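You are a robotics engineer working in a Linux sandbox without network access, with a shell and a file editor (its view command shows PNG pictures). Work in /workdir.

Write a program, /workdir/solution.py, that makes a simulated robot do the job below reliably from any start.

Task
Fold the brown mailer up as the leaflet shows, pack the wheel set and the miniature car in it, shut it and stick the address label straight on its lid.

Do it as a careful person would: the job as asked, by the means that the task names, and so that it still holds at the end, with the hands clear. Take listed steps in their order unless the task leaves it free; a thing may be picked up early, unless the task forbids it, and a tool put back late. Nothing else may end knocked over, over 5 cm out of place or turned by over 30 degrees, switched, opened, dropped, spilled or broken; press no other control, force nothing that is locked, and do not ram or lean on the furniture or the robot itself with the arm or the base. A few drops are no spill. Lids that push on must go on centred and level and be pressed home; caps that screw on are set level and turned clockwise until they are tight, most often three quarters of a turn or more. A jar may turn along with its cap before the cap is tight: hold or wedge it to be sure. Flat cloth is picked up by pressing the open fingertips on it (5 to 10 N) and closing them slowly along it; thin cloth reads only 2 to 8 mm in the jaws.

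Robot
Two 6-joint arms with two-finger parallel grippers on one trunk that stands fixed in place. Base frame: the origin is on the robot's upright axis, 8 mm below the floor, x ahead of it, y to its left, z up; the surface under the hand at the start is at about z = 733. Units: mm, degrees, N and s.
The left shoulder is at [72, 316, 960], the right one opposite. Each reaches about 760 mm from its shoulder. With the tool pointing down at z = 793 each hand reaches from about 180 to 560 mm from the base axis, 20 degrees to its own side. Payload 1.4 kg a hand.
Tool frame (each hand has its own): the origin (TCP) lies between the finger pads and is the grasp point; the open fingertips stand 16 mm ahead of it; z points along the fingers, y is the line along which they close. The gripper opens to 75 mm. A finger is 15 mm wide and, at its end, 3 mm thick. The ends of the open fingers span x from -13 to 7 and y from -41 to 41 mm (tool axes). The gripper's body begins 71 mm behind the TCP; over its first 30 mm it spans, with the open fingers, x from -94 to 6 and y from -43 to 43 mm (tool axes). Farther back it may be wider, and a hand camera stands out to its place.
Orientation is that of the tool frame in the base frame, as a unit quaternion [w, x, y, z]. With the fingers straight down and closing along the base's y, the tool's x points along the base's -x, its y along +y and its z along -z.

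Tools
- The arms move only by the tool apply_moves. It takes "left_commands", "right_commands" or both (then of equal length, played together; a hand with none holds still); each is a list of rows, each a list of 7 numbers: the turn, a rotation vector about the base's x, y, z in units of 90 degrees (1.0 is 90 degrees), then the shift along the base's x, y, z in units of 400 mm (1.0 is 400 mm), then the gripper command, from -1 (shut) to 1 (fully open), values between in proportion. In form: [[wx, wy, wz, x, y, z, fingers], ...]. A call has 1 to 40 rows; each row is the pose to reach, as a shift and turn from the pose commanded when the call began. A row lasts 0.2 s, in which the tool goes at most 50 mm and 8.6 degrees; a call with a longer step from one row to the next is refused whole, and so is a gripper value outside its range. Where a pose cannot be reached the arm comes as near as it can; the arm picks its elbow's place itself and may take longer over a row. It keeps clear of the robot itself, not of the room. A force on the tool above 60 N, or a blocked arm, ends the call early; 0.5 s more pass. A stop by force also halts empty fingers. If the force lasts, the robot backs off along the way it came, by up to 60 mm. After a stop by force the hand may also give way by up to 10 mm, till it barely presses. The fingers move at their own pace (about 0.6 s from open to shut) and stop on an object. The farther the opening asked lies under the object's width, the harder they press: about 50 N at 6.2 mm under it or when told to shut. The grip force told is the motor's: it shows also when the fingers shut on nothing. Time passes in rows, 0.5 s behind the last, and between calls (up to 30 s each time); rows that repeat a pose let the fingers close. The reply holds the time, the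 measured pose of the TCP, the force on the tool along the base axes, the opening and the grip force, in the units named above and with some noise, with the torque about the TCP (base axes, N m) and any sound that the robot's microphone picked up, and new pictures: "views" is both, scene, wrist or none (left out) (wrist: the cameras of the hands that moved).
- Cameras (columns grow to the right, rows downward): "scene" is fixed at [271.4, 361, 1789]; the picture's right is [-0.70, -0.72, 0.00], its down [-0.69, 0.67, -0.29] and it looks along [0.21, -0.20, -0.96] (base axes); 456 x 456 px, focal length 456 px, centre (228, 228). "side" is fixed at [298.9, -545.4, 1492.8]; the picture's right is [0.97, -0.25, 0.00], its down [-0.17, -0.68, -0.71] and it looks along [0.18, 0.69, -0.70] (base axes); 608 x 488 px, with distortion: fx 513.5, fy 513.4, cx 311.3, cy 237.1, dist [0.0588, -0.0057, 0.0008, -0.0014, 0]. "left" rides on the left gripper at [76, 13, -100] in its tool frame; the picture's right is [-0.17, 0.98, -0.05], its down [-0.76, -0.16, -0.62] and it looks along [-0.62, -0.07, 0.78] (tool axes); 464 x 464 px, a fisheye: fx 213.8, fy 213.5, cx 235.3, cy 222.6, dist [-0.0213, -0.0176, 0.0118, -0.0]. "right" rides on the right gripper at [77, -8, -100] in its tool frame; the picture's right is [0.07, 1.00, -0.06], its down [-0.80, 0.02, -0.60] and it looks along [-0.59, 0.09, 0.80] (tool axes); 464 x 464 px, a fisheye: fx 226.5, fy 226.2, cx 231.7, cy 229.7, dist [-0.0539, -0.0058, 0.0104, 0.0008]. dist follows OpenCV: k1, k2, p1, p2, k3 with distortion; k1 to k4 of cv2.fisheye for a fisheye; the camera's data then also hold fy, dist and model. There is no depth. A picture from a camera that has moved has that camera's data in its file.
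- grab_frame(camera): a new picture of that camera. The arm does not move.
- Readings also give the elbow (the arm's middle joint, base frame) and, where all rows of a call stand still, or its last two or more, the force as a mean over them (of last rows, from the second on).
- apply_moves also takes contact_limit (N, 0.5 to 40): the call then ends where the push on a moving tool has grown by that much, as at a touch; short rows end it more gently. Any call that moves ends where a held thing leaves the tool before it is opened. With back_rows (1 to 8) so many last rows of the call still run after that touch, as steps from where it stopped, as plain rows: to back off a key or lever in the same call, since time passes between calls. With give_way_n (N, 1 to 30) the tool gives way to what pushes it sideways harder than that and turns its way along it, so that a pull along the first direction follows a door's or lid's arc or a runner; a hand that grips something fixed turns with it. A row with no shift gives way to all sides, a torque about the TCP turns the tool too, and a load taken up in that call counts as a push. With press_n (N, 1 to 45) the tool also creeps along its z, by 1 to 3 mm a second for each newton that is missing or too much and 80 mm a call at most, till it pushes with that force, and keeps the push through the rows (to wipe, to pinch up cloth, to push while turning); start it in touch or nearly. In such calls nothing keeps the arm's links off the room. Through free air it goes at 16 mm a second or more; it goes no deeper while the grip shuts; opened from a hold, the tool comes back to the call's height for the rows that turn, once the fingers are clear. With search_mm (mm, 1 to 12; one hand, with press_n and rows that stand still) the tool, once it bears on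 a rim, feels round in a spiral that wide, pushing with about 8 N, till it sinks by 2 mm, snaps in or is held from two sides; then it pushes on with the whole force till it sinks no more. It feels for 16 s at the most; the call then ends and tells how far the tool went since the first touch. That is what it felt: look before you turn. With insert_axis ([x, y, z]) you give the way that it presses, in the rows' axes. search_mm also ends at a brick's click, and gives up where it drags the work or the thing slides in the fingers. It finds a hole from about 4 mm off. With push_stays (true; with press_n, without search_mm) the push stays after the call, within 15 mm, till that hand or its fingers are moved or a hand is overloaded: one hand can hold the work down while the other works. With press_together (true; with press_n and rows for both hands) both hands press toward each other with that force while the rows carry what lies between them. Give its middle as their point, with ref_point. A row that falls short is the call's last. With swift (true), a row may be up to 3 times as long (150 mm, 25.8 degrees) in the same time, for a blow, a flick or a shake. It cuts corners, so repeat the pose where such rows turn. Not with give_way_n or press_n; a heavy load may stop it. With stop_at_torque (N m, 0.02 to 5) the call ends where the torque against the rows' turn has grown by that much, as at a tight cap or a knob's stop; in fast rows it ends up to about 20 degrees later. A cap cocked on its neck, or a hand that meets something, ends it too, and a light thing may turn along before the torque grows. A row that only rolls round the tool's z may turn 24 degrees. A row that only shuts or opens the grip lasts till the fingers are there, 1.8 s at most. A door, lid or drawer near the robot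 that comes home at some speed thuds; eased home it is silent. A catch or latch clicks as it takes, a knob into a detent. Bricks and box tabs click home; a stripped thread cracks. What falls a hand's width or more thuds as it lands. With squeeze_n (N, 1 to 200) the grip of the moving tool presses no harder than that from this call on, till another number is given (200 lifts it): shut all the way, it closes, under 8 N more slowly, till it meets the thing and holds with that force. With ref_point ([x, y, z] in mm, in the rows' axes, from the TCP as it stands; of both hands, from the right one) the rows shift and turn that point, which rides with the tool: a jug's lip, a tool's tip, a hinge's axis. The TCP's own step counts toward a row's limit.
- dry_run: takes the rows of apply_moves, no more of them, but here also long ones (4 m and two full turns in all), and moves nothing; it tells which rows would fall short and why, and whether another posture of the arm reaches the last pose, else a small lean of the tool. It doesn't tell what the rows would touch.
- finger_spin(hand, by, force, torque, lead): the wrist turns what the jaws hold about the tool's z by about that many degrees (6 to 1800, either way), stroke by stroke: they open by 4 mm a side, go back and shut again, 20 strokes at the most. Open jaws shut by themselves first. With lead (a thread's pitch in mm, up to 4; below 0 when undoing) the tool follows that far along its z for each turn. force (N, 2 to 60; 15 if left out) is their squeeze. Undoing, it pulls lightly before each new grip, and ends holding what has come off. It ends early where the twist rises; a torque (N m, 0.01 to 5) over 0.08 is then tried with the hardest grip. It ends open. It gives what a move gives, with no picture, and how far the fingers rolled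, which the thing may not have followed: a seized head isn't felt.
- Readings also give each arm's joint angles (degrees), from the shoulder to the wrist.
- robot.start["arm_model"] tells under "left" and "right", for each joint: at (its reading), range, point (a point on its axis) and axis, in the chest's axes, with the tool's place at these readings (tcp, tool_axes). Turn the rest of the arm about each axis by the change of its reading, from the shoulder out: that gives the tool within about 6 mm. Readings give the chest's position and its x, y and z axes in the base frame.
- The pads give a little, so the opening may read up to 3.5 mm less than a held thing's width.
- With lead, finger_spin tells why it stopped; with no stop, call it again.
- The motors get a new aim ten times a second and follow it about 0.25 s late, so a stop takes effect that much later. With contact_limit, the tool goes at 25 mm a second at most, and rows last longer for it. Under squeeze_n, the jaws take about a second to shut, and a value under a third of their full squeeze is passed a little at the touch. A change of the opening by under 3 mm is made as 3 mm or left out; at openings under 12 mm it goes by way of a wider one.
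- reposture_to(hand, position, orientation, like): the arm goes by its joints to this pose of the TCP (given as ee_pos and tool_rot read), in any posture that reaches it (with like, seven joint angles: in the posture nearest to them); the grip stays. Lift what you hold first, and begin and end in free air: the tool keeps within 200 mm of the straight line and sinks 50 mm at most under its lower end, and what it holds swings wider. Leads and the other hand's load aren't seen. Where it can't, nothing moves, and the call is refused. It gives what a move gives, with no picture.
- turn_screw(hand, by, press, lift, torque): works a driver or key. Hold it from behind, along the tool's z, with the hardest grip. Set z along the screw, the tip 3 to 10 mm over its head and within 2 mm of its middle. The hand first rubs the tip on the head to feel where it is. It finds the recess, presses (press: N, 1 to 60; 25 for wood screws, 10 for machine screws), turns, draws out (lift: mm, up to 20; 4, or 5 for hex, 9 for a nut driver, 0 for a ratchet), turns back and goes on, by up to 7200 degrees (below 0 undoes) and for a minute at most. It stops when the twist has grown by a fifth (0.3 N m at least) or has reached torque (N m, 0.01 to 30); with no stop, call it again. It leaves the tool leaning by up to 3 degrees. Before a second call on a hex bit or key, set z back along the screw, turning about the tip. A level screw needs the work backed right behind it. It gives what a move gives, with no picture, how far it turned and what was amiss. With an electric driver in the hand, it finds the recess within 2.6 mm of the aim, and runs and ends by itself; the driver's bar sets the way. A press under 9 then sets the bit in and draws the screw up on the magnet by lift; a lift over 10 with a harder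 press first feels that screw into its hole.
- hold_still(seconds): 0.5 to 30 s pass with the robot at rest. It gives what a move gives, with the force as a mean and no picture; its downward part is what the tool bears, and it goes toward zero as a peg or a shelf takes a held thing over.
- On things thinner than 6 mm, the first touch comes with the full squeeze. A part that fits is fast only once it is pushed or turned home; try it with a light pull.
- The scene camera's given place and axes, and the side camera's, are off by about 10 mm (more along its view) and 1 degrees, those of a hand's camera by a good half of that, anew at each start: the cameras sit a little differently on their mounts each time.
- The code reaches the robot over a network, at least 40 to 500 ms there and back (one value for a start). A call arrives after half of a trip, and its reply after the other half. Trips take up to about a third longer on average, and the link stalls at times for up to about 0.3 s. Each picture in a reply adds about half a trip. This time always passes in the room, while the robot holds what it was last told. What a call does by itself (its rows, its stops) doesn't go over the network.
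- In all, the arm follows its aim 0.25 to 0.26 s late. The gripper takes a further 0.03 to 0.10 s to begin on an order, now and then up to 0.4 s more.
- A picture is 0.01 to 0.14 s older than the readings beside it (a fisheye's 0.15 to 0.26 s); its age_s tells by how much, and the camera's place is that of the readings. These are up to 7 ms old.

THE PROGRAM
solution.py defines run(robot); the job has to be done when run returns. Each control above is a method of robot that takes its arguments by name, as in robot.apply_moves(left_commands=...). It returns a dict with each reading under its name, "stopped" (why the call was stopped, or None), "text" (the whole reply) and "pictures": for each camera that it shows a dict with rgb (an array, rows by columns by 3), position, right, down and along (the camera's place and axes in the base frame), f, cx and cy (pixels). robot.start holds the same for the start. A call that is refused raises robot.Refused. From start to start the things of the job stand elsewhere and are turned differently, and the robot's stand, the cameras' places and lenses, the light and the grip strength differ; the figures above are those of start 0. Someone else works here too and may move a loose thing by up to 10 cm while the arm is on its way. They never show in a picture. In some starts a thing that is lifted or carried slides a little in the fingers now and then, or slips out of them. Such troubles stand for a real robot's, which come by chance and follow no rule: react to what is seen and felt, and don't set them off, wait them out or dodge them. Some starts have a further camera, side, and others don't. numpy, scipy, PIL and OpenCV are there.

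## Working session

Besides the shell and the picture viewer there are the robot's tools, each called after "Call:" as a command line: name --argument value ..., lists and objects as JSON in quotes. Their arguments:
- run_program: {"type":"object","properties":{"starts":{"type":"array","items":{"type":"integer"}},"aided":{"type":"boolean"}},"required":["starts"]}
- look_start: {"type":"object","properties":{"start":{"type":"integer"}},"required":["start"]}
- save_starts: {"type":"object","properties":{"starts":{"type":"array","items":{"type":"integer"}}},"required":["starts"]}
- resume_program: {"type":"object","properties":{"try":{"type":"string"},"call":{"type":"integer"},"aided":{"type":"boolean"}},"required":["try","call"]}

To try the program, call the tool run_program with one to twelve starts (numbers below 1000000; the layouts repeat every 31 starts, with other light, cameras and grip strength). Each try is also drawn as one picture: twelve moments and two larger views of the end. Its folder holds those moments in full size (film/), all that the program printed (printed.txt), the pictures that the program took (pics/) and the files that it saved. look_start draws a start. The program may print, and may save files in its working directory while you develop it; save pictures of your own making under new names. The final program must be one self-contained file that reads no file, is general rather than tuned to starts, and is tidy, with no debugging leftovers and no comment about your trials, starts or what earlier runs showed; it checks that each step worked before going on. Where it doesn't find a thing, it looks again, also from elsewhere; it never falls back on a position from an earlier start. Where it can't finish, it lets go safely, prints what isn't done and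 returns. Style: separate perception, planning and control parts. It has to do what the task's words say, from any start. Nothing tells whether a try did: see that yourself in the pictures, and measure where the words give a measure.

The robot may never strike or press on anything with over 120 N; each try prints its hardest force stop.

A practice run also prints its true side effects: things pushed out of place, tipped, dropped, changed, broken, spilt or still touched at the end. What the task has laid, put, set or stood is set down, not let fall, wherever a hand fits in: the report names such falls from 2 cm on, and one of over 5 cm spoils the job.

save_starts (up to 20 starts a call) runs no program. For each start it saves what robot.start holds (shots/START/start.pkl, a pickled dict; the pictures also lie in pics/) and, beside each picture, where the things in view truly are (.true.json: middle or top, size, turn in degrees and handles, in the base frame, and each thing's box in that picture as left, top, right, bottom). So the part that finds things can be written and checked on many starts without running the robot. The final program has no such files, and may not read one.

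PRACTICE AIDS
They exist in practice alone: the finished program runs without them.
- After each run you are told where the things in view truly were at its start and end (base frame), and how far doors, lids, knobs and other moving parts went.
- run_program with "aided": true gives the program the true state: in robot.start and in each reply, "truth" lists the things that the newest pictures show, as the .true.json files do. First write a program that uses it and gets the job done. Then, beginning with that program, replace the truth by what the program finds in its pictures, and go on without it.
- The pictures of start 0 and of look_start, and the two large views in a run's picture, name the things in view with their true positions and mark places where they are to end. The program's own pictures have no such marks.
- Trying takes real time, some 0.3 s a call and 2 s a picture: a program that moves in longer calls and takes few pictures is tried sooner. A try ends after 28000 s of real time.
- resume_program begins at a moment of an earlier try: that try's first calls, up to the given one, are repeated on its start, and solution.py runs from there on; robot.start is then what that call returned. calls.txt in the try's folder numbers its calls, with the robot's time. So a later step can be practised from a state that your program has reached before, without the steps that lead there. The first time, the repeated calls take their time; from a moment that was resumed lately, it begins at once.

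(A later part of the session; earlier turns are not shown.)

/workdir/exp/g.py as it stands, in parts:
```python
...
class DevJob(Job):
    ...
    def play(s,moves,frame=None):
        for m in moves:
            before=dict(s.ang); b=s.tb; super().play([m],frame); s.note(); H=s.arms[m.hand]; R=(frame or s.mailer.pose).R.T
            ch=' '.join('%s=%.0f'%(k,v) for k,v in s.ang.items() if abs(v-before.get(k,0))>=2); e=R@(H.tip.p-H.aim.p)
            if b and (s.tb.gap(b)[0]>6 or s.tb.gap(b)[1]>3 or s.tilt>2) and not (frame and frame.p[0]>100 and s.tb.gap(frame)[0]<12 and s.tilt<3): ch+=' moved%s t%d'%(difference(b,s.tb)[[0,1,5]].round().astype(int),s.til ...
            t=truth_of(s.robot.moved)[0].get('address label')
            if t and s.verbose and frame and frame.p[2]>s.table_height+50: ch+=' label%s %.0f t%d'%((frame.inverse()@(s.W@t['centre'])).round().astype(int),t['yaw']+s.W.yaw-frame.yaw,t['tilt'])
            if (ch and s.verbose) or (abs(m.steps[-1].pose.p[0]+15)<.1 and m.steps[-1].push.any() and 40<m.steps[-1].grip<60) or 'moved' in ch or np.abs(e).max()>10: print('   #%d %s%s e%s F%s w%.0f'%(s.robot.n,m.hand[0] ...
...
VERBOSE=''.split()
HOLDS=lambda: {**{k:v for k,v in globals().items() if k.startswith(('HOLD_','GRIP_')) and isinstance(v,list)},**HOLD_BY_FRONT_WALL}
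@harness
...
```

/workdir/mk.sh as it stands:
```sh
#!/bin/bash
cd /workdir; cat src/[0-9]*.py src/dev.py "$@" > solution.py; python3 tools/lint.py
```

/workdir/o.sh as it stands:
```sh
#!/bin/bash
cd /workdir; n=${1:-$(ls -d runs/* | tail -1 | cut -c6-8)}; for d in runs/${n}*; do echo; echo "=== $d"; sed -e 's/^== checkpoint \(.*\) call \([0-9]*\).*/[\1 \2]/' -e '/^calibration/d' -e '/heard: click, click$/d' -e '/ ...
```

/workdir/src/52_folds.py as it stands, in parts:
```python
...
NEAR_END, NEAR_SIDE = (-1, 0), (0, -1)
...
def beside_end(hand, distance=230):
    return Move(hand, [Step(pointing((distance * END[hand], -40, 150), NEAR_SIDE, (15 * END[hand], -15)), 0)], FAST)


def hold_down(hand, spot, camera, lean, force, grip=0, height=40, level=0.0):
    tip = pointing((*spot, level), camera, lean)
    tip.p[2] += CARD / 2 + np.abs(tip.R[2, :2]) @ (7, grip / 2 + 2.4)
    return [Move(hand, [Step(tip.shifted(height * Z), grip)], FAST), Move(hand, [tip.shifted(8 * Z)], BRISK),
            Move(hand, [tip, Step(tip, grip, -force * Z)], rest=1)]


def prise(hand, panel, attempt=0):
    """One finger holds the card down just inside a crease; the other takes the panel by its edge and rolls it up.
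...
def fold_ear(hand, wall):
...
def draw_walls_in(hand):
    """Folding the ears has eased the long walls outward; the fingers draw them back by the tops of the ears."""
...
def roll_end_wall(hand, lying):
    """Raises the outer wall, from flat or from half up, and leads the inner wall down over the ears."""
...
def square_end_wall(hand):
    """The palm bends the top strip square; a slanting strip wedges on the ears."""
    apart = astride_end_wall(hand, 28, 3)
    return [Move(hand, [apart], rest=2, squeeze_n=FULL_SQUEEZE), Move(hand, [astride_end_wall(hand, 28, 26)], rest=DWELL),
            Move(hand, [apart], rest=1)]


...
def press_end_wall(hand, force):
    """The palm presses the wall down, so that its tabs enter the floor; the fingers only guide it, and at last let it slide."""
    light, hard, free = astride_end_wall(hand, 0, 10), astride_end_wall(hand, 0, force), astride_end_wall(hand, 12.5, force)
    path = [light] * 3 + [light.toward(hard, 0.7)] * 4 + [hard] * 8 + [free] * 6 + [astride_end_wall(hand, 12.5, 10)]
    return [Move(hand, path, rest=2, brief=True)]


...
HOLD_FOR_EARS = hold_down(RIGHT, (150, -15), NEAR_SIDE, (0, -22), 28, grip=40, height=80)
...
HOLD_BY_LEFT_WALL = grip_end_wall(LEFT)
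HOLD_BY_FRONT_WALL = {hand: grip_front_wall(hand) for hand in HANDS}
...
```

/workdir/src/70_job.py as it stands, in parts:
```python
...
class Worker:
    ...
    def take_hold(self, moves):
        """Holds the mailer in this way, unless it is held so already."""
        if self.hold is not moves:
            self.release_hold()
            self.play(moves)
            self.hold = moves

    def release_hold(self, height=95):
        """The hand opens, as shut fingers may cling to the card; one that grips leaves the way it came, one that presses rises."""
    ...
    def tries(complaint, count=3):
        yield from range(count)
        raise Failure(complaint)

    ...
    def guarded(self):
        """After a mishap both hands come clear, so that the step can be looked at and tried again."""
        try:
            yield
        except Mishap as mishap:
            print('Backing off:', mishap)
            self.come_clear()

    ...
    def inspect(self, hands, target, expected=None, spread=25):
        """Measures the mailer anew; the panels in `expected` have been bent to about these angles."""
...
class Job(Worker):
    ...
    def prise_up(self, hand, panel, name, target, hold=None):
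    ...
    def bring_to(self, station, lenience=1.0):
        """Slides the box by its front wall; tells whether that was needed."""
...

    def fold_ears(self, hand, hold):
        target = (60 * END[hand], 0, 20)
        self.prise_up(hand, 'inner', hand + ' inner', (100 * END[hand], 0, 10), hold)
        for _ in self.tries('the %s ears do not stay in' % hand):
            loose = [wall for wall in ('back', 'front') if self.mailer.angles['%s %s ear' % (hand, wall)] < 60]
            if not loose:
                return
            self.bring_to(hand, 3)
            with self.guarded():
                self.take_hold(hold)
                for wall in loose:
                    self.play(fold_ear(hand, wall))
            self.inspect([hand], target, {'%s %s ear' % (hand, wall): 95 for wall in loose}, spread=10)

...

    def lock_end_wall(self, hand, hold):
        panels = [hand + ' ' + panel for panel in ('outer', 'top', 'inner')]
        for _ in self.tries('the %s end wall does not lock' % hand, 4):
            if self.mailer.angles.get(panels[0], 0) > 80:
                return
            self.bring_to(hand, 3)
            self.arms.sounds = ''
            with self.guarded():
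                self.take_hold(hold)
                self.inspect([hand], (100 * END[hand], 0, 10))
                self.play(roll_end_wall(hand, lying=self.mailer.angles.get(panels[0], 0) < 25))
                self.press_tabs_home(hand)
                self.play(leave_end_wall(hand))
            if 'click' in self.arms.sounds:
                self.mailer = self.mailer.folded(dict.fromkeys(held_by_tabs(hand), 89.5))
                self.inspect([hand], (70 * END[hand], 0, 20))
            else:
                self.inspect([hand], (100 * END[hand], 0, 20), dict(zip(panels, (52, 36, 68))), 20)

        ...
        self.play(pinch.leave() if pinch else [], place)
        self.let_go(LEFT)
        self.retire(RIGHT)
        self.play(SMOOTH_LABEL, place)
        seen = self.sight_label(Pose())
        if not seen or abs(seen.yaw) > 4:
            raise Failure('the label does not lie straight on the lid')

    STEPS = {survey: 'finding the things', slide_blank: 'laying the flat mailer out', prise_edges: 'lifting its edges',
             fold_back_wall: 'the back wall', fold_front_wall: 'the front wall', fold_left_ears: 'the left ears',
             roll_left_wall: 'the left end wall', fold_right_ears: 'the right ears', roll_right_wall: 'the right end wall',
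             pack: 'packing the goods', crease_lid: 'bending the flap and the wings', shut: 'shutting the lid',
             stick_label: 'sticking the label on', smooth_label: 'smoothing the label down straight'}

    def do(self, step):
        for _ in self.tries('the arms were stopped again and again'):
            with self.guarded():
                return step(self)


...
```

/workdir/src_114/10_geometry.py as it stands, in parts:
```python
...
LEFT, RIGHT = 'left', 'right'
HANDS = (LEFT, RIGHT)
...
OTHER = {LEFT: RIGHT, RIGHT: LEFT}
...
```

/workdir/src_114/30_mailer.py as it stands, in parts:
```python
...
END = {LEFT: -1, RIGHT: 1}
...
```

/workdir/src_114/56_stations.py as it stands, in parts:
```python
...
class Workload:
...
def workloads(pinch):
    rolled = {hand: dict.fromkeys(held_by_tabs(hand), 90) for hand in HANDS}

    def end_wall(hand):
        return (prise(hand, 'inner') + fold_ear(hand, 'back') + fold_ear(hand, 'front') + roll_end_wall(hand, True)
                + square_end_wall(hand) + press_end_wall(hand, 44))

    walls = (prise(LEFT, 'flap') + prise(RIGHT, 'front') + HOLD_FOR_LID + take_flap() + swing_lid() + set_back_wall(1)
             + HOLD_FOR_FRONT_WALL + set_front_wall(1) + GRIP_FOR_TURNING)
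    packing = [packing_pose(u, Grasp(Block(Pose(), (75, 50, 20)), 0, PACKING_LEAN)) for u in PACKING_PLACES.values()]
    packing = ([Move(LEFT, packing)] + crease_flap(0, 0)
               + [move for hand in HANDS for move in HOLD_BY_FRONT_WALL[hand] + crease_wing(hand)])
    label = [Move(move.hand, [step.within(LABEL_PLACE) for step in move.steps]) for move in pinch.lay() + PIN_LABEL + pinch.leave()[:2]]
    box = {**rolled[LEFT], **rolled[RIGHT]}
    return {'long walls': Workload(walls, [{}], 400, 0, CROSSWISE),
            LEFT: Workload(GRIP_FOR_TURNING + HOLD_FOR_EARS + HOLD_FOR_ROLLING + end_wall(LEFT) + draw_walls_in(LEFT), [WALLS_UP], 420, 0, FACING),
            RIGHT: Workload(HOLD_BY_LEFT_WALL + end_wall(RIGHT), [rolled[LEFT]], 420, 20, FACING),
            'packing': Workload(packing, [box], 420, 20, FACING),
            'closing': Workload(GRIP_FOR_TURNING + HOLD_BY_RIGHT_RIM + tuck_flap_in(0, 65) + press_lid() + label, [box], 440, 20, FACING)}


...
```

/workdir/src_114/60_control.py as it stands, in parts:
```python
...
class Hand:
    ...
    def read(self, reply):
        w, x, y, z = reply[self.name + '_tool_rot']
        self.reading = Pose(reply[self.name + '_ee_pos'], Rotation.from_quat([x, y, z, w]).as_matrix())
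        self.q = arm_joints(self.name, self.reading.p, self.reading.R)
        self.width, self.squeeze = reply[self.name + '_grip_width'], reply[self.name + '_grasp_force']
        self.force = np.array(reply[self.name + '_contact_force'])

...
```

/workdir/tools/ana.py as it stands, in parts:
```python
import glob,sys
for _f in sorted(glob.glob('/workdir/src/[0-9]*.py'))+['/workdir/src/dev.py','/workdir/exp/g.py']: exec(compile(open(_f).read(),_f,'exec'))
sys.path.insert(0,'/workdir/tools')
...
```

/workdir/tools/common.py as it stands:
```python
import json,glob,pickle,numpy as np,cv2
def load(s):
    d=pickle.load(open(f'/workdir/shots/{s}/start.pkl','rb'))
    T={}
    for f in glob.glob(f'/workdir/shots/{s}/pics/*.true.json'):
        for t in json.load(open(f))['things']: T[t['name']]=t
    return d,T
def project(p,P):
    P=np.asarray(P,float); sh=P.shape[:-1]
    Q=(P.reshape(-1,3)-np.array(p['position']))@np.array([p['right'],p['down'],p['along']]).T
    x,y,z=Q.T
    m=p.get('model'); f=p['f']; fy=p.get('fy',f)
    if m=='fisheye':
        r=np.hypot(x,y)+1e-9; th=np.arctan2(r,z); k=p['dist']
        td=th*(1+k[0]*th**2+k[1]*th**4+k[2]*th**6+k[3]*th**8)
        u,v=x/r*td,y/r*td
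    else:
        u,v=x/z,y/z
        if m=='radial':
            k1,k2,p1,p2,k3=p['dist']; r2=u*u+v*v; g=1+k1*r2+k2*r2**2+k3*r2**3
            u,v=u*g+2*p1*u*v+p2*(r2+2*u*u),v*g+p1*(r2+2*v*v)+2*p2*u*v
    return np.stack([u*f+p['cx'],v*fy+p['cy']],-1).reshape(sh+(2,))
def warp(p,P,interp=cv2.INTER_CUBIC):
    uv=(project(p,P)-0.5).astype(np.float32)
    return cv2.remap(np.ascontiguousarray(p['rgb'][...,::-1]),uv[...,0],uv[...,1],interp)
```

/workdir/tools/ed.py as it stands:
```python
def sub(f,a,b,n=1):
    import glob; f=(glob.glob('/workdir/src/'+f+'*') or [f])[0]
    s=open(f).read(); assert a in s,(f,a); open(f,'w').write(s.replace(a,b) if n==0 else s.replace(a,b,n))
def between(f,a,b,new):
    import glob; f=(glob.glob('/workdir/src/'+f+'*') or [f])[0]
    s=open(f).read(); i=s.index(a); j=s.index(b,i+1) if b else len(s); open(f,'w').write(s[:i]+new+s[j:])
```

View /tmp/m.png

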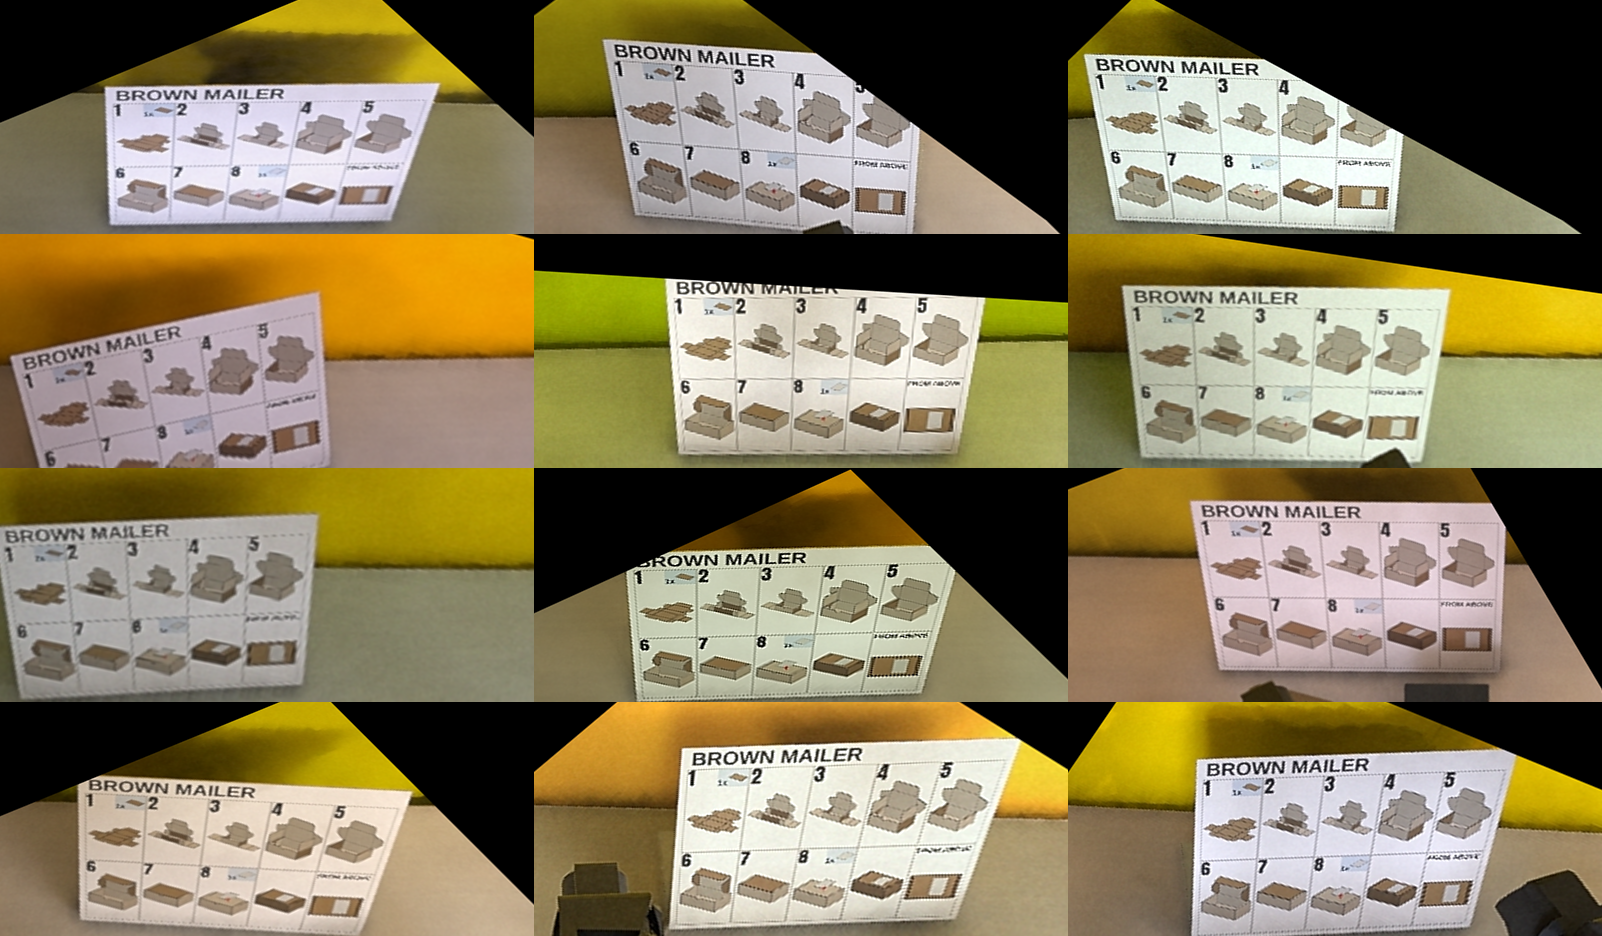

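```bash
cd /workdir && cat > /tmp/a.py <<'E'
exec(open('/workdir/tools/common.py').read())
best=[]
for s in range(40):
    d,T=load(s)
    for n in ('scene','side'):
        if n in d['pictures']:
            im=d['pictures'][n]['rgb']; g=im.min(axis=2)
            m=(g>0.8*np.percentile(g,99.5)).astype(np.uint8); m=cv2.morphologyEx(m,cv2.MORPH_CLOSE,np.ones((9,9)))
            c=max(cv2.findContours(m,0,1)[0],key=cv2.contourArea); best.append((cv2.contourArea(c),s,n,cv2.boundingRect(c),im.shape))
best.sort(reverse=True)
for b in best[:12]: print(b)
E
python3 /tmp/a.py; ls pics old exp | head -80
```

```text
(44554.0, 1, 'side', (336, 69, 272, 266), (488, 608, 3))
(41518.0, 23, 'side', (374, 41, 234, 321), (488, 608, 3))
(39297.5, 37, 'side', (379, 7, 229, 310), (488, 608, 3))
(35000.0, 2, 'side', (0, 11, 198, 293), (488, 608, 3))
(33939.5, 9, 'side', (372, 47, 236, 244), (488, 608, 3))
(31949.0, 24, 'side', (0, 0, 172, 289), (488, 608, 3))
(29790.5, 17, 'side', (408, 74, 200, 262), (488, 608, 3))
(29663.5, 30, 'side', (377, 88, 231, 245), (488, 608, 3))
(28569.0, 13, 'side', (424, 82, 184, 260), (488, 608, 3))
(27483.5, 10, 'side', (0, 39, 186, 253), (488, 608, 3))
(27389.5, 28, 'side', (380, 63, 221, 239), (488, 608, 3))
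(26334.5, 39, 'side', (421, 70, 187, 267), (488, 608, 3))
exp:
body.py
e1.py
e10.py
e11.py
e12.py
e13.py
e14.py
e15.py
e16.py
e17.py
e18.py
e19.py
e2.py
e20.py
e21.py
e22.py
e23.py
e24.py
e25.py
e26.py
e27.py
e28.py
e29.py
e3.py
e30.py
e31.py
e32.py
e33.py
e34.py
e4.py
e5.py
e6.py
e7.py
e8.py
e9.py
f1.py
fail1.py
g.py
lib.py
lib2.py
lib3.py
probe2.py
split.py
w.py
w2.py
x.py
x1.py

old:
v1

pics:
```

```bash
cd /workdir && cat > /tmp/a.py <<'E'
exec(open('/workdir/tools/common.py').read())
ims=[]
for s,x0,rot in ((1,320,1),(23,340,1),(37,340,1),(2,0,3)):
    d,T=load(s); im=d['pictures']['side']['rgb'][0:380,x0:x0+268,::-1]
    ims.append(cv2.resize(np.rot90(im,rot),None,fx=2.2,fy=2.2,interpolation=cv2.INTER_CUBIC))
cv2.imwrite('/tmp/m.png',np.vstack([np.hstack(ims[:2]),np.hstack(ims[2:])]))
E
python3 /tmp/a.py
```

```text
(no output)
```

View /tmp/m.png

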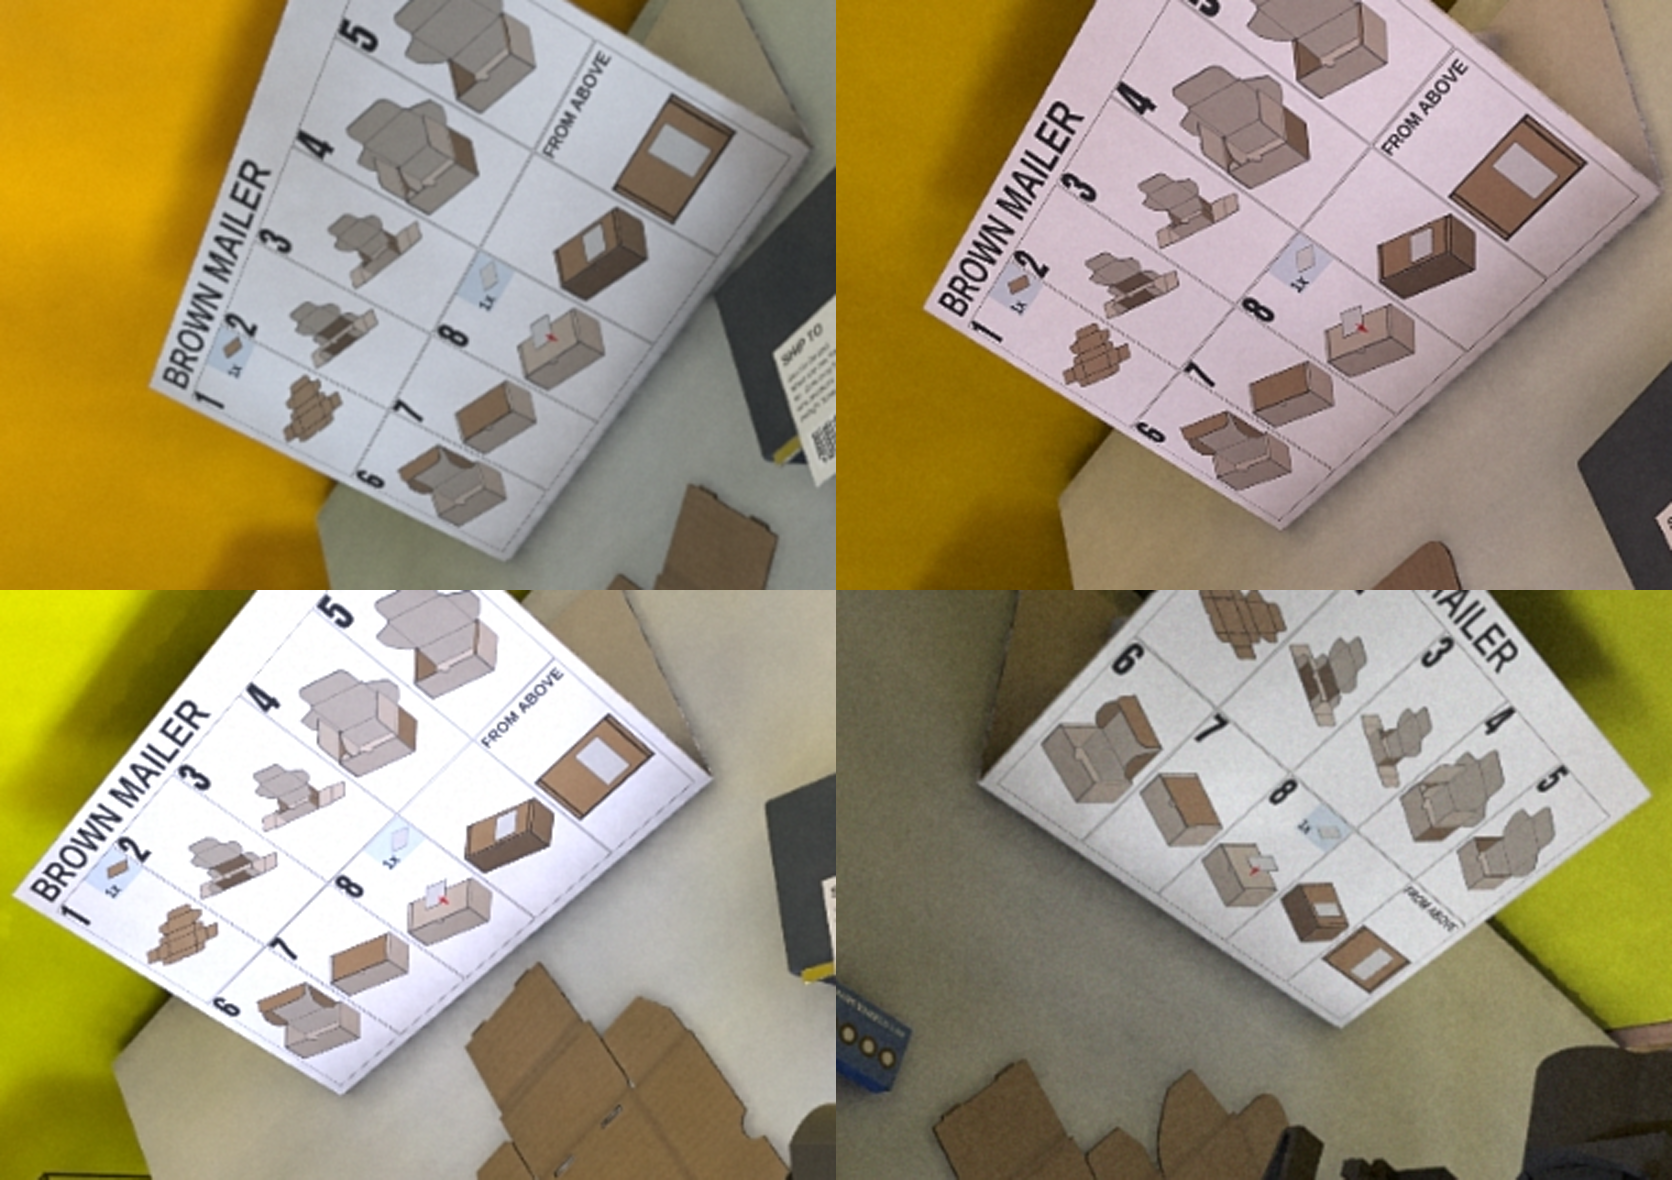

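```bash
cd /workdir; cp -r src src_116; sed -n 1,109p src/52_folds.py; echo ...; sed -n 136,225p src/52_folds.py; echo ...; sed -n 312,330p src/52_folds.py
```

```text
# =====================================================================================================
# Planning: the folds, as moves in the mailer's frame
#
# The long walls are folded with the lid toward the left arm, all the rest with the lid away from the robot.
# A crease keeps about two thirds of a bend that is held for some seconds, so each panel is taken far past its place.
# =====================================================================================================

CROSSWISE, FACING = 0.0, -90.0
NEAR_END, NEAR_SIDE = (-1, 0), (0, -1)
DWELL = 25
OVER_LID = pointing(Z, X, (-10, 0)).R


def spring(stiffness, angle, radius):
    """Force with which a panel pushes back, that far from its crease."""
    return stiffness * np.radians(np.clip(angle, 0, 0.42 * max(angle, 0) + 7)) / radius


def beside_long_wall(hand):
    return Move(hand, [Step(pointing((-30, 250 * SIDE[hand], 170), NEAR_END, (-10, 20 * SIDE[hand])), 0)], FAST)


def beside_end(hand, distance=230):
    return Move(hand, [Step(pointing((distance * END[hand], -40, 150), NEAR_SIDE, (15 * END[hand], -15)), 0)], FAST)


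def hold_down(hand, spot, camera, lean, force, grip=0, height=40, level=0.0):
    tip = pointing((*spot, level), camera, lean)
    tip.p[2] += CARD / 2 + np.abs(tip.R[2, :2]) @ (7, grip / 2 + 2.4)
    return [Move(hand, [Step(tip.shifted(height * Z), grip)], FAST), Move(hand, [tip.shifted(8 * Z)], BRISK),
            Move(hand, [tip, Step(tip, grip, -force * Z)], rest=1)]


def prise(hand, panel, attempt=0):
    """One finger holds the card down just inside a crease; the other takes the panel by its edge and rolls it up.

    The roll is brisk, since the edge creeps off the fingertip; the squeeze that suits depends on the friction.
    """
    first_roll, squeeze = ((-0.3, 20), (-1, 28), (0.5, 11))[attempt % 3]
    end = END[hand]
    crease, outward, width, camera, lean = {
        'flap': (FLAP_HINGE * Y, Y, FLAP_EDGE - FLAP_HINGE, NEAR_END, (-10, 0)),
        'front': (vec(-45, -HALF_DEPTH, 0), -Y, 63.1, NEAR_END, (-14, 0)),
        'inner': (end * TOP_HINGE * X, end * X, INNER_EDGE - TOP_HINGE, NEAR_SIDE, (0, -22))}[panel]
    span, wide = min(width + 11, OPEN), min(width + 18, OPEN)

    def at(roll, grip, down=0.0, inward=0.0, out=0.0, up=0.0):
        rolled = turn(np.cross(outward, Z) * (roll - 2.3))
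        axes = rolled @ pointing(Z, camera, lean).R
        tip = crease + (out + width - span) * outward + (CARD / 2 + up + 7 * abs(axes[2, 0])) * Z + rolled @ outward * span / 2
        inner_finger = -axes.T @ rolled @ outward * span / 2
        return Step(Pose(tip, axes), grip, -inward * outward - down * Z, (down > 4) * inner_finger)

    return [Move(hand, [at(-4, span, out=7, up=90)], FAST), Move(hand, [at(-4, span, out=7, up=20)], BRISK),
            Move(hand, [at(-4, span, out=7, up=5), at(-4, span, 2, out=7, up=5)], rest=1),
            Move(hand, [at(-4, span, 1.5, 3 if panel == 'inner' else 1.5, up=5)], CREEP, rest=1),
            Move(hand, [at(first_roll - 1, span, 3, 2), at(first_roll, span, 42, 3)], rest=1),
            Move(hand, [at(first_roll, 0, 42)], rest=2, snap=True, squeeze_n=10),
            Move(hand, [at(roll, 0, 42) for roll in np.linspace(5.8, 40, 6)], BRISK, squeeze_n=squeeze),
            Move(hand, [at(roll, 0, 30) for roll in (34, 24, 15)], squeeze_n=10),
            Move(hand, [at(15, wide, 10), at(15, wide, 5, out=3)], rest=2, snap=True, squeeze_n=FULL_SQUEEZE),
            Move(hand, [at(15, wide, out=3, up=5), at(15, wide, out=10, up=15), at(5, wide, out=10, up=90)], BRISK)]


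def on_long_wall(outward, u, angle, radius, lean, push=1.0):
    """Shut fingers against the outside of the back or front wall."""
    along, inward = vec(0, outward * cos(angle), sin(angle)), vec(0, -outward * sin(angle), cos(angle))
    tip = vec(u, outward * HALF_DEPTH, 0) + radius * along - inward * (0, 4, 3)
    return Step(pointing(tip, NEAR_END, (0, outward * lean)), 0, push * spring(170, angle, radius) * inward)


def overfold(hand, u, sweep, effort):
    outward, first_lean, lean = SIDE[hand], sweep[0][2], sweep[-1][2]
    pressed = Step(on_long_wall(outward, u, 151, 47, lean - 5).pose, 0, effort * vec(0, -7 * outward, -16))
    back = [on_long_wall(outward, u, angle, 47, np.interp(angle, [60, 145], [first_lean, lean]), 0) for angle in (145, 130, 110, 90, sweep[0][0] - 5)]
    return [Move(hand, [on_long_wall(outward, u, *place) for place in sweep], firm=True), Move(hand, [pressed], rest=DWELL), Move(hand, back)]


def take_flap():
    def under(angle, grip, lean, radius=42):
        finger = vec(-30, FLAP_HINGE + radius * cos(angle), radius * sin(angle))
        return Step(pointing(finger + vec(0, -cos(lean), sin(lean)) * max(grip - CARD, 0) / 2, NEAR_END, (0, lean)), grip)

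    outside = under(5, 36, 45, 70)
    return [Move(LEFT, [Step(outside.pose.shifted(40 * Z), 36)], FAST),
            Move(LEFT, [outside, under(7, 36, 45), under(25, 28, 48), under(38, 22, 52)]), Move(LEFT, [under(38, 0, 52)], rest=2)]


def swing_lid():
    """Raises the back wall by the flap, with lid and wall drawn taut, so that only the wall's own crease bends."""
    def at(angle, taut=1.0):
        along, lean = vec(0, cos(angle), sin(angle)), np.interp(angle, [0, 40, 130], [52, 50, 10]) if taut else 10
        tip = vec(-30, HALF_DEPTH, 0) + 166 * along + 42 * vec(0, sin(lean), cos(lean))
        return Step(pointing(tip, NEAR_END, (0, lean)), 0, taut * (6 * along + spring(170, angle, 120) * np.cross(X, along)))

    last = at(80, 0).pose
    return [Move(LEFT, [at(angle) for angle in range(0, 141, 10)], BRISK, rest=DWELL),
            Move(LEFT, [at(angle, 0) for angle in range(130, 79, -10)], BRISK), Move(LEFT, [Step(last, 50)], rest=2),
            Move(LEFT, [last.shifted(60 * Z), last.shifted((0, 130, 50))], BRISK)]


def set_back_wall(effort):
    sweep = ((60, 47, 55, 0), (75, 46, 52, 0.1), (90, 46, 42, 0.4), (103, 46, 37, 0.7), (116, 46, 33), (128, 46, 30), (140, 46, 25))
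    return [Move(LEFT, [on_long_wall(1, -20, 40, 130, 45, 0), on_long_wall(1, -20, 45, 75, 55, 0)], FAST),
            *overfold(LEFT, -20, sweep, effort), beside_long_wall(LEFT)]


...


def fold_ear(hand, wall):
    end, outward = END[hand], {'front': -1, 'back': 1}[wall]
    leans = {'front': ((15, 15, 15, 15), (-30, -17, -10, 5)), 'back': ((30, 25, 20, 10), (5, -12, -20, -30))}[wall]

    def at(angle, radius=38, push=1.0, up=0.0):
        behind = vec(end * sin(angle), outward * cos(angle), 0)
        tip = vec(end * (EAR_HINGE + radius * cos(angle)), outward * (55 - radius * sin(angle)), 16 + up)
        lean = [np.interp(angle, [0, 60, 90, 150], values) for values in leans] * vec(end, 1)
        return Step(pointing(tip + behind * (CARD / 2 + np.abs(behind) @ (7, 2.4, 0)), (-end, -0.27), lean), 0,
                    -push * spring(57, angle, radius) * behind)

    return [Move(hand, [at(0, 100, up=70), at(-50, 70, up=60)], FAST), Move(hand, [at(-50, 50)], BRISK),
            Move(hand, [at(angle) for angle in range(-45, 91, 15)]), Move(hand, [at(angle) for angle in range(105, 166, 15)], rest=DWELL),
            Move(hand, [at(angle, push=0) for angle in range(150, 89, -15)]), Move(hand, [at(90, push=0, up=65)], BRISK)]


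def draw_walls_in(hand):
    """Folding the ears has eased the long walls outward; the fingers draw them back by the tops of the ears."""
    def at(angle, force=0.0, up=0.0):
        v, w = HALF_DEPTH + 64.5 * cos(angle + 35.5), 64.5 * sin(angle + 35.5) + 5 + up
        return Step(pointing((64 * END[hand], 0, w), (-END[hand], 0), (44 * END[hand], 0)), min(OPEN, 2 * v - 2), -force * Z)

    return [Move(hand, [Step(pointing((130 * END[hand], -20, 110), (-END[hand], 0), (35 * END[hand], 0)), 60), at(79, up=25)], FAST),
            Move(hand, [at(79), at(79, 8)], rest=2), Move(hand, [at(84, 8), at(88, 8)], CREEP, rest=3),
            Move(hand, [at(92, 8), at(96, 8)], CREEP, rest=3), Move(hand, [at(96), at(96, up=45)])]


def on_end_wall(hand, out, w, lean, span=0.0, push=(0, 0), tilt=1.0):
    """One finger so far outside an end of the floor and so high, the other one a span farther out."""
    end = END[hand]
    leaning = turn(end * lean * Y)
    axes = leaning @ pointing(Z, NEAR_SIDE, (0, -20 - 27 * tilt)).R
    tip = vec(end * (HALF_LENGTH + out), 38 * tilt - 8, w) + leaning @ (end * span / 2, 0, 0)
    return Step(Pose(tip, axes), span, (end * push[0], 0, push[1]))


def astride_end_wall(hand, span=0.0, force=0.0, lean=0.0, up=0.0):
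    """The fingers on both sides of the doubled wall, lightly against it or a span apart, and the palm on its top."""
    width = max(span, 9.7)
    step = on_end_wall(hand, 2 - width * cos(lean), 20 + up + width * sin(lean), lean, width)
    return Step(step.pose, max(span, 8.2), -force * Z, contact=-74 * Z)


def roll_end_wall(hand, lying):
    """Raises the outer wall, from flat or from half up, and leads the inner wall down over the ears."""
    def between(inner, outer, push=(0, 0)):
        across = vec(*outer) - inner
        return on_end_wall(hand, *inner, -bearing(across), min(OPEN, np.hypot(*across)), push)

    under = [on_end_wall(hand, *place, tilt=0) for place in ((145, 45, 30), (140, 4, 30), (124, 4, 30), (114, 12, 37), (106, 24, 46))]
    up = [on_end_wall(hand, out, w, lean, 0, (-w / 150, out / 150), tilt)
          for out, w, lean, tilt in ((96, 44, 53, 0.1), (78, 68, 60, 0.3), (50, 90, 62, 0.7), (12, 103, 60, 1))]
    over = []
    for angle in range(15, 106, 15):
        out, w, radius = (np.interp(angle, [0, 90, 135], values) for values in ((4, 2, -2), (68, 66, 68), (40, 36, 39)))
        outer = np.interp(angle, [15, 45, 135], [25, 8, 4]), np.interp(angle, [15, 90, 135], [50, 30, 15])
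        over.append(between((out - radius * sin(angle), w + radius * cos(angle)), outer, (-2 * cos(angle), -2 * sin(angle))))
    over += [between((-34, 48), (3, 20), (1, -2)), between((-28, 38), (3, 18), (2, -3))]
    over += [astride_end_wall(hand, span, 3, lean) for span, lean in ((34, 30), (30, 20), (28, 10), (28, 0))]
    path = under + up + over if lying else [between((50, 90), (80, 22)), between((0, 98), (30, 30))] + over[2:]
    return [Move(hand, path[:1], FAST), Move(hand, path[1:], rest=2)]


def square_end_wall(hand):
    """The palm bends the top strip square; a slanting strip wedges on the ears."""
    apart = astride_end_wall(hand, 28, 3)
    return [Move(hand, [apart], rest=2, squeeze_n=FULL_SQUEEZE), Move(hand, [astride_end_wall(hand, 28, 26)], rest=DWELL),
            Move(hand, [apart], rest=1)]


def squeeze_end_wall(hand):
    return [Move(hand, [astride_end_wall(hand, force=3)], rest=5, snap=True, squeeze_n=10)]


def ease_end_wall(hand, up):
    """The tabs jam on the floor unless the fingers draw the inner wall up a little as they squeeze it."""
    return [Move(hand, [astride_end_wall(hand, up=up)], rest=3, squeeze_n=min(50, 8 + 4 * up))]


def loosen_on_end_wall(hand):
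    return [Move(hand, [astride_end_wall(hand, span, 3)], rest=3, snap=True, squeeze_n=FULL_SQUEEZE) for span in (12.5, 0)]


def press_end_wall(hand, force):
    """The palm presses the wall down, so that its tabs enter the floor; the fingers only guide it, and at last let it slide."""
    light, hard, free = astride_end_wall(hand, 0, 10), astride_end_wall(hand, 0, force), astride_end_wall(hand, 12.5, force)
    path = [light] * 3 + [light.toward(hard, 0.7)] * 4 + [hard] * 8 + [free] * 6 + [astride_end_wall(hand, 12.5, 10)]
    return [Move(hand, path, rest=2, brief=True)]
...


HOLD_FOR_LID = hold_down(RIGHT, (10, -20), NEAR_END, (0, -52), 35)
HOLD_FOR_BACK_WALL = hold_down(RIGHT, (-10, -46), NEAR_END, (0, -54), 25, height=12)
HOLD_FOR_FRONT_WALL = [Move(LEFT, [pointing((-50, v, w), NEAR_END, (-10, 0)) for v, w in ((130, 270), (-15, 265), (-15, 100))], FAST),
                       *hold_down(LEFT, (-50, 14), NEAR_END, (-12, -2), 45, height=50)]
HOLD_FOR_EARS = hold_down(RIGHT, (150, -15), NEAR_SIDE, (0, -22), 28, grip=40, height=80)
HOLD_FOR_ROLLING = hold_down(RIGHT, (45, -15), NEAR_SIDE, (20, -24), 20, height=80)
HOLD_BY_RIGHT_RIM = hold_down(RIGHT, (83, -25), NEAR_SIDE, (64, 0), 17, level=HEIGHT - CARD)
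LEAVE_RIGHT_RIM = [Move(RIGHT, [HOLD_BY_RIGHT_RIM[-1].steps[0].pose.shifted(shift) for shift in ((0, 0, 0), (10, 0, 14), (35, 0, 35))])]
HOLD_BY_LEFT_WALL = grip_end_wall(LEFT)
HOLD_BY_FRONT_WALL = {hand: grip_front_wall(hand) for hand in HANDS}
GRIP_FOR_TURNING = grip_front_wall(LEFT, u=30, w=32, lean=14, force=1)
```

```bash
cd /workdir && cat > /tmp/e.py <<'E'
exec(open('/workdir/tools/ed.py').read())
sub('52_','''HOLD_FOR_EARS = hold_down(RIGHT, (150, -15), NEAR_SIDE, (0, -22), 28, grip=40, height=80)
HOLD_FOR_ROLLING = hold_down(RIGHT, (45, -15), NEAR_SIDE, (20, -24), 20, height=80)''','''HOLD_BY_FLAT_END = {hand: hold_down(hand, (150 * END[hand], -15), NEAR_SIDE, (0, -22), 28, grip=40, height=80) for hand in HANDS}
HOLD_FOR_ROLLING = hold_down(RIGHT, (40, -15), NEAR_SIDE, (9, -24), 20, height=80)''')
sub('56_','''    def end_wall(hand):
        return (prise(hand, 'inner') + fold_ear(hand, 'back') + fold_ear(hand, 'front') + roll_end_wall(hand, True)
                + square_end_wall(hand) + press_end_wall(hand, 44))

''','''    def end_wall(hand):
        return prise(hand, 'inner') + roll_end_wall(hand, True) + square_end_wall(hand) + press_end_wall(hand, 44)

    ears = [move for hand in HANDS for move in HOLD_BY_FLAT_END[hand] + fold_ear(hand, 'back') + fold_ear(hand, 'front')]
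''')
sub('56_','GRIP_FOR_TURNING + HOLD_FOR_EARS + HOLD_FOR_ROLLING','GRIP_FOR_TURNING + ears + HOLD_FOR_ROLLING')
between('70_','    def fold_ears(self, hand, hold):','    def lock_end_wall(','''    def fold_ears(self, hand):
        self.release_hold()
        self.play([beside_end(hand), beside_end(OTHER[hand])])
        for _ in self.tries('the %s ears do not stay in' % hand, 4):
            loose = [wall for wall in ('back', 'front') if self.mailer.angles['%s %s ear' % (hand, wall)] < 60]
            if not loose:
                return
            self.bring_to(LEFT, 3)
            with self.guarded():
                self.take_hold(HOLD_BY_FLAT_END[OTHER[hand]])
                self.inspect([hand], (60 * END[hand], 0, 20))
                for wall in loose:
                    self.play(fold_ear(hand, wall))
            self.inspect([hand], (60 * END[hand], 0, 20), {'%s %s ear' % (hand, wall): 95 for wall in loose}, spread=10)

    def fold_right_ears(self):
        self.bring_to(LEFT)
        self.fold_ears(RIGHT)

    def fold_left_ears(self):
        self.fold_ears(LEFT)

    def ready_left_end(self):
        self.prise_up(LEFT, 'inner', 'left inner', (-100, 0, 10), HOLD_BY_FLAT_END[RIGHT])
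        self.take_hold(HOLD_BY_FLAT_END[RIGHT])
        self.play(draw_walls_in(LEFT) + [beside_end(LEFT)])

    def roll_left_wall(self):
        self.lock_end_wall(LEFT, HOLD_FOR_ROLLING)

    def ready_right_end(self):
        self.bring_to(RIGHT)
        self.release_hold()
        self.play([beside_end(RIGHT)])
        self.prise_up(RIGHT, 'inner', 'right inner', (100, 0, 10), HOLD_BY_LEFT_WALL)

    def roll_right_wall(self):
        self.lock_end_wall(RIGHT, HOLD_BY_LEFT_WALL)

''')
between('70_',"    STEPS = {","    def do(self","""    STEPS = {survey: 'finding the things', slide_blank: 'laying the flat mailer out', prise_edges: 'lifting its edges',
             fold_back_wall: 'the back wall', fold_front_wall: 'the front wall', fold_right_ears: 'the right ears',
             fold_left_ears: 'the left ears', ready_left_end: 'lifting the left end', roll_left_wall: 'the left end wall',
             ready_right_end: 'lifting the right end', roll_right_wall: 'the right end wall',
             pack: 'packing the goods', crease_lid: 'bending the flap and the wings', shut: 'shutting the lid',
             stick_label: 'sticking the label on', smooth_label: 'smoothing the label down straight'}

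""")
sub('exp/g.py',"**HOLD_BY_FRONT_WALL}","**HOLD_BY_FRONT_WALL,**{'flat'+k:v for k,v in HOLD_BY_FLAT_END.items()}}")
E
python3 /tmp/e.py; cat > exp/x.py <<'E'
LAST='roll_right_wall'
VERBOSE='fold_right_ears fold_left_ears ready_left_end roll_left_wall ready_right_end roll_right_wall'.split()
E
./mk.sh exp/g.py exp/x.py
```

```text
(no output)
```

Call:
resume_program --try "116_start110" --call 178 --aided true

```text
start 110: the program ran to its end; ended at 808 s after 130 calls; force stops 0; side effects: swap box left side is still touched; swap box left inner is still touched; picture: runs/117_start110/film.png
truly, at the start (base frame, mm): brown mailer middle [489.0, -57.0, 732.0], turned 47.0 degrees; wheel set middle [468.0, 274.0, 739.0], turned -106.0 degrees; brown mailer inside top [486.0, -54.0, 734.0], turned 47.0 degrees; miniature car middle [522.0, 161.0, 742.0], turned 103.0 degrees; address label middle [579.0, -485.0, 806.0], turned -102.0 degrees; brown mailer left inner wall middle [360.0, -195.0, 732.0], turned to 0.0 degrees (shut 90.0, open 0.0); brown mailer left wall top middle [383.0, -170.0, 732.0], turned to 0.0 degrees (shut 90.0, open 0.0); brown mailer tuck flap middle [307.0, 112.0, 732.0], turned to -0.0 degrees (shut 90.0, open 0.0); brown mailer left back ear middle [353.0, -79.0, 732.0], turned to 0.0 degrees (shut 90.0, open 0.0); brown mailer left outer wall middle [407.0, -144.0, 732.0], turned to -0.0 degrees (shut 90.0, open 0.0); brown mailer left lid wing middle [297.0, -15.0, 732.0], turned to 0.0 degrees (shut 90.0, open 0.0); brown mailer lid middle [365.0, 58.0, 732.0], turned to -0.0 degrees (shut 90.0, open 0.0); brown mailer left front ear middle [476.0, -193.0, 732.0], turned to -0.0 degrees (shut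 90.0, open 0.0); brown mailer back wall middle [426.0, 1.0, 732.0], turned to -0.0 degrees (shut 90.0, open 0.0); brown mailer right lid wing middle [433.0, 132.0, 732.0], turned to 0.0 degrees (shut 90.0, open 0.0); brown mailer right back ear middle [501.0, 80.0, 732.0], turned to 0.0 degrees (shut 90.0, open 0.0)
truly, at the end (base frame, mm): brown mailer middle [455.0, -1.0, 732.0], turned -91.0 degrees; wheel set middle [601.0, 301.0, 739.0], turned 179.0 degrees; brown mailer inside top [459.0, -1.0, 734.0], turned -91.0 degrees; miniature car middle [665.0, 212.0, 742.0], turned 171.0 degrees; address label middle [579.0, -485.0, 806.0], turned -102.0 degrees; brown mailer left wall top middle [457.0, 84.0, 795.0], turned to 91.9 degrees (shut 90.0, open 0.0); brown mailer left inner wall middle [457.0, 81.0, 764.0], turned to 88.5 degrees (shut 90.0, open 0.0); brown mailer left outer wall middle [457.0, 88.0, 764.0], turned to 89.8 degrees (shut 90.0, open 0.0); brown mailer left front ear middle [427.0, 85.0, 763.0], turned to 89.5 degrees (shut 90.0, open 0.0); brown mailer left back ear middle [487.0, 84.0, 763.0], turned to 89.5 degrees (shut 90.0, open 0.0); brown mailer left lid wing middle [513.0, 99.0, 847.0], turned to -0.0 degrees (shut 90.0, open 0.0); brown mailer front wall middle [401.0, 1.0, 764.0], turned to 89.4 degrees (shut 90.0, open 0.0); brown mailer back wall middle [509.0, -2.0, 764.0], turned to 89.4 degrees (shut 90.0, open 0.0); brown mailer lid middle [511.0, -2.0, 847.0], turned to -1.4 degrees (shut 90.0, open 0.0); brown mailer right inner wall middle [454.0, -82.0, 764.0], turned to 88.6 degrees (shut 90.0, open 0.0); brown mailer right lid wing middle [510.0, -102.0, 847.0], turned to -1.5 degrees (shut 90.0, open 0.0)
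truly, parts that move: brown mailer left inner wall turns from 90 (shut) to 0 (open) degrees: 0 at the start, -0.1 to 110.5 on the way, 88.5 at the end; brown mailer left wall top turns from 90 (shut) to 0 (open) degrees: 0 at the start, 0 to 92.2 on the way, 91.9 at the end; brown mailer tuck flap turns from 90 (shut) to 0 (open) degrees: -0 at the start, -55.8 to 42.5 on the way, -15.5 at the end; brown mailer left back ear turns from 90 (shut) to 0 (open) degrees: 0 at the start, -54.4 to 166.3 on the way, 89.5 at the end; brown mailer left outer wall turns from 90 (shut) to 0 (open) degrees: -0 at the start, -2 to 90.7 on the way, 89.8 at the end; brown mailer left lid wing turns from 90 (shut) to 0 (open) degrees: 0 at the start, 0 to 0 on the way, -0 at the end; brown mailer lid turns from 90 (shut) to 0 (open) degrees: -0 at the start, -8.3 to 3.3 on the way, -1.4 at the end; brown mailer left front ear turns from 90 (shut) to 0 (open) degrees: -0 at the start, -72.9 to 172 on the way, 89.5 at the end
```

```bash
cd /workdir && ./o.sh
```

```text
=== runs/117_start110
resumed fold_front_wall 116_start110 0.10
 #198 r[94 17 16] e[1 -1 -2] F[-1 -2 0] w0 rbe=89
 #199 r[50 40 16] e[1 7 6] F[-1 2 0] w0 B=77 rbe=168
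 #200 r[94 17 16] e[0 0 1] F[-1 1 0] w0 rbe=98
 #204 r[94 -17 16] e[2 -7 -2] F[-2 4 -2] w0 rfe=87
 #205 r[50 -40 16] e[4 -6 -1] F[-1 -1 0] w0 rfe=172 F=81
 #206 r[94 -17 16] e[-1 -2 -1] F[0 -1 -1] w0 rfe=101
[right_ears 209]
 #220 l[-94 17 16] e[0 -1 -1] F[1 1 0] w0 lbe=88
 #221 l[-50 40 16] e[1 9 8] F[1 2 -1] w0 lbe=166 B=72
 #222 l[-94 17 16] e[1 2 2] F[1 1 0] w0 lbe=94
 #226 l[-94 -17 16] e[-2 -5 -1] F[2 4 -1] w0 lfe=85 F=92
 #227 l[-50 -40 16] e[-3 -5 -2] F[1 -2 1] w0 lfe=172 F=79
 #228 l[-94 -17 16] e[1 0 -1] F[-1 0 -1] w0 lfe=101
[left_ears 231]
 #239 l[-175 0 27] e[1 -3 -4] F[4 4 -40] w66 lI=45 lbe=110
 #240 l[-182 0 12] e[-2 -4 -3] F[-2 0 -29] w66 lI=18 lbe=97
 #247 l[-64 0 59] e[0 0 1] F[-1 0 -9] w34 B=78 F=85
 #248 l[-64 0 53] e[0 0 2] F[-1 1 -8] w19 lbe=100 lfe=105 B=84 F=88
 #249 l[-64 0 98] e[2 -1 0] F[1 0 2] w20 lbe=97 lfe=101
[ready_left_end 250]
 #259 l[-76 30 20] e[1 3 2] F[0 0 -3] w27 lI=73 lT=88 lbe=89 lO=89 lfe=90
 #260 l[-85 30 20] e[6 2 0] F[0 1 -3] w18 lI=90 lT=79
 #261 l[-85 30 22] e[5 2 -2] F[1 -2 0] w14 lI=103 lT=71
 #262 l[-85 30 24] e[2 0 -4] F[-1 -1 2] w9 lI=110
 #265 l[-84 30 20] e[2 0 -3] F[0 0 -10] w12 lI=88 lT=91 B=88
[left_wall 271]
 #286 r[175 0 27] e[2 -4 -6] F[-9 5 -33] w59 rbe=107 rI=41
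 #287 r[182 0 12] e[5 -6 -4] F[2 -2 -29] w57 rI=18
 #288 r[185 0 12] e[11 -3 4] F[-1 1 -10] w75 rI=8 rT=-4
 #289 r[192 0 96] e[0 -1 -1] F[0 1 1] w75 rI=13 rT=-2
[ready_right_end 291]
 #295 r[76 30 20] e[-3 2 4] F[-1 1 -4] w27 rbe=90 rI=61 rT=98 rO=89 rfe=90
 #296 r[85 30 20] e[-9 2 3] F[0 3 -4] w22 rI=74 rT=90
 #297 r[85 30 22] e[-8 2 2] F[0 -1 0] w20 rI=80 rT=86
 #298 r[85 30 24] e[-6 2 1] F[-1 2 -2] w16 rI=93 rT=77
 #299 r[85 30 26] e[-3 2 0] F[2 -1 2] w10 rI=109 rT=70
 #300 r[84 30 20] e[-1 -4 -3] F[0 1 -4] w12 rI=98 rT=81
 #302 r[84 30 20] e[-3 -3 -4] F[0 1 -10] w13 rI=89 rT=91
 #304 r[76 30 20] e[3 -9 -10] F[-1 1 -26] w28 
[right_wall 308]
```

```bash
cd /workdir && ./mk.sh exp/g.py; df -h /workdir | tail -1
```

```text
/dev/vda        252G   19G   63G  23% /
```

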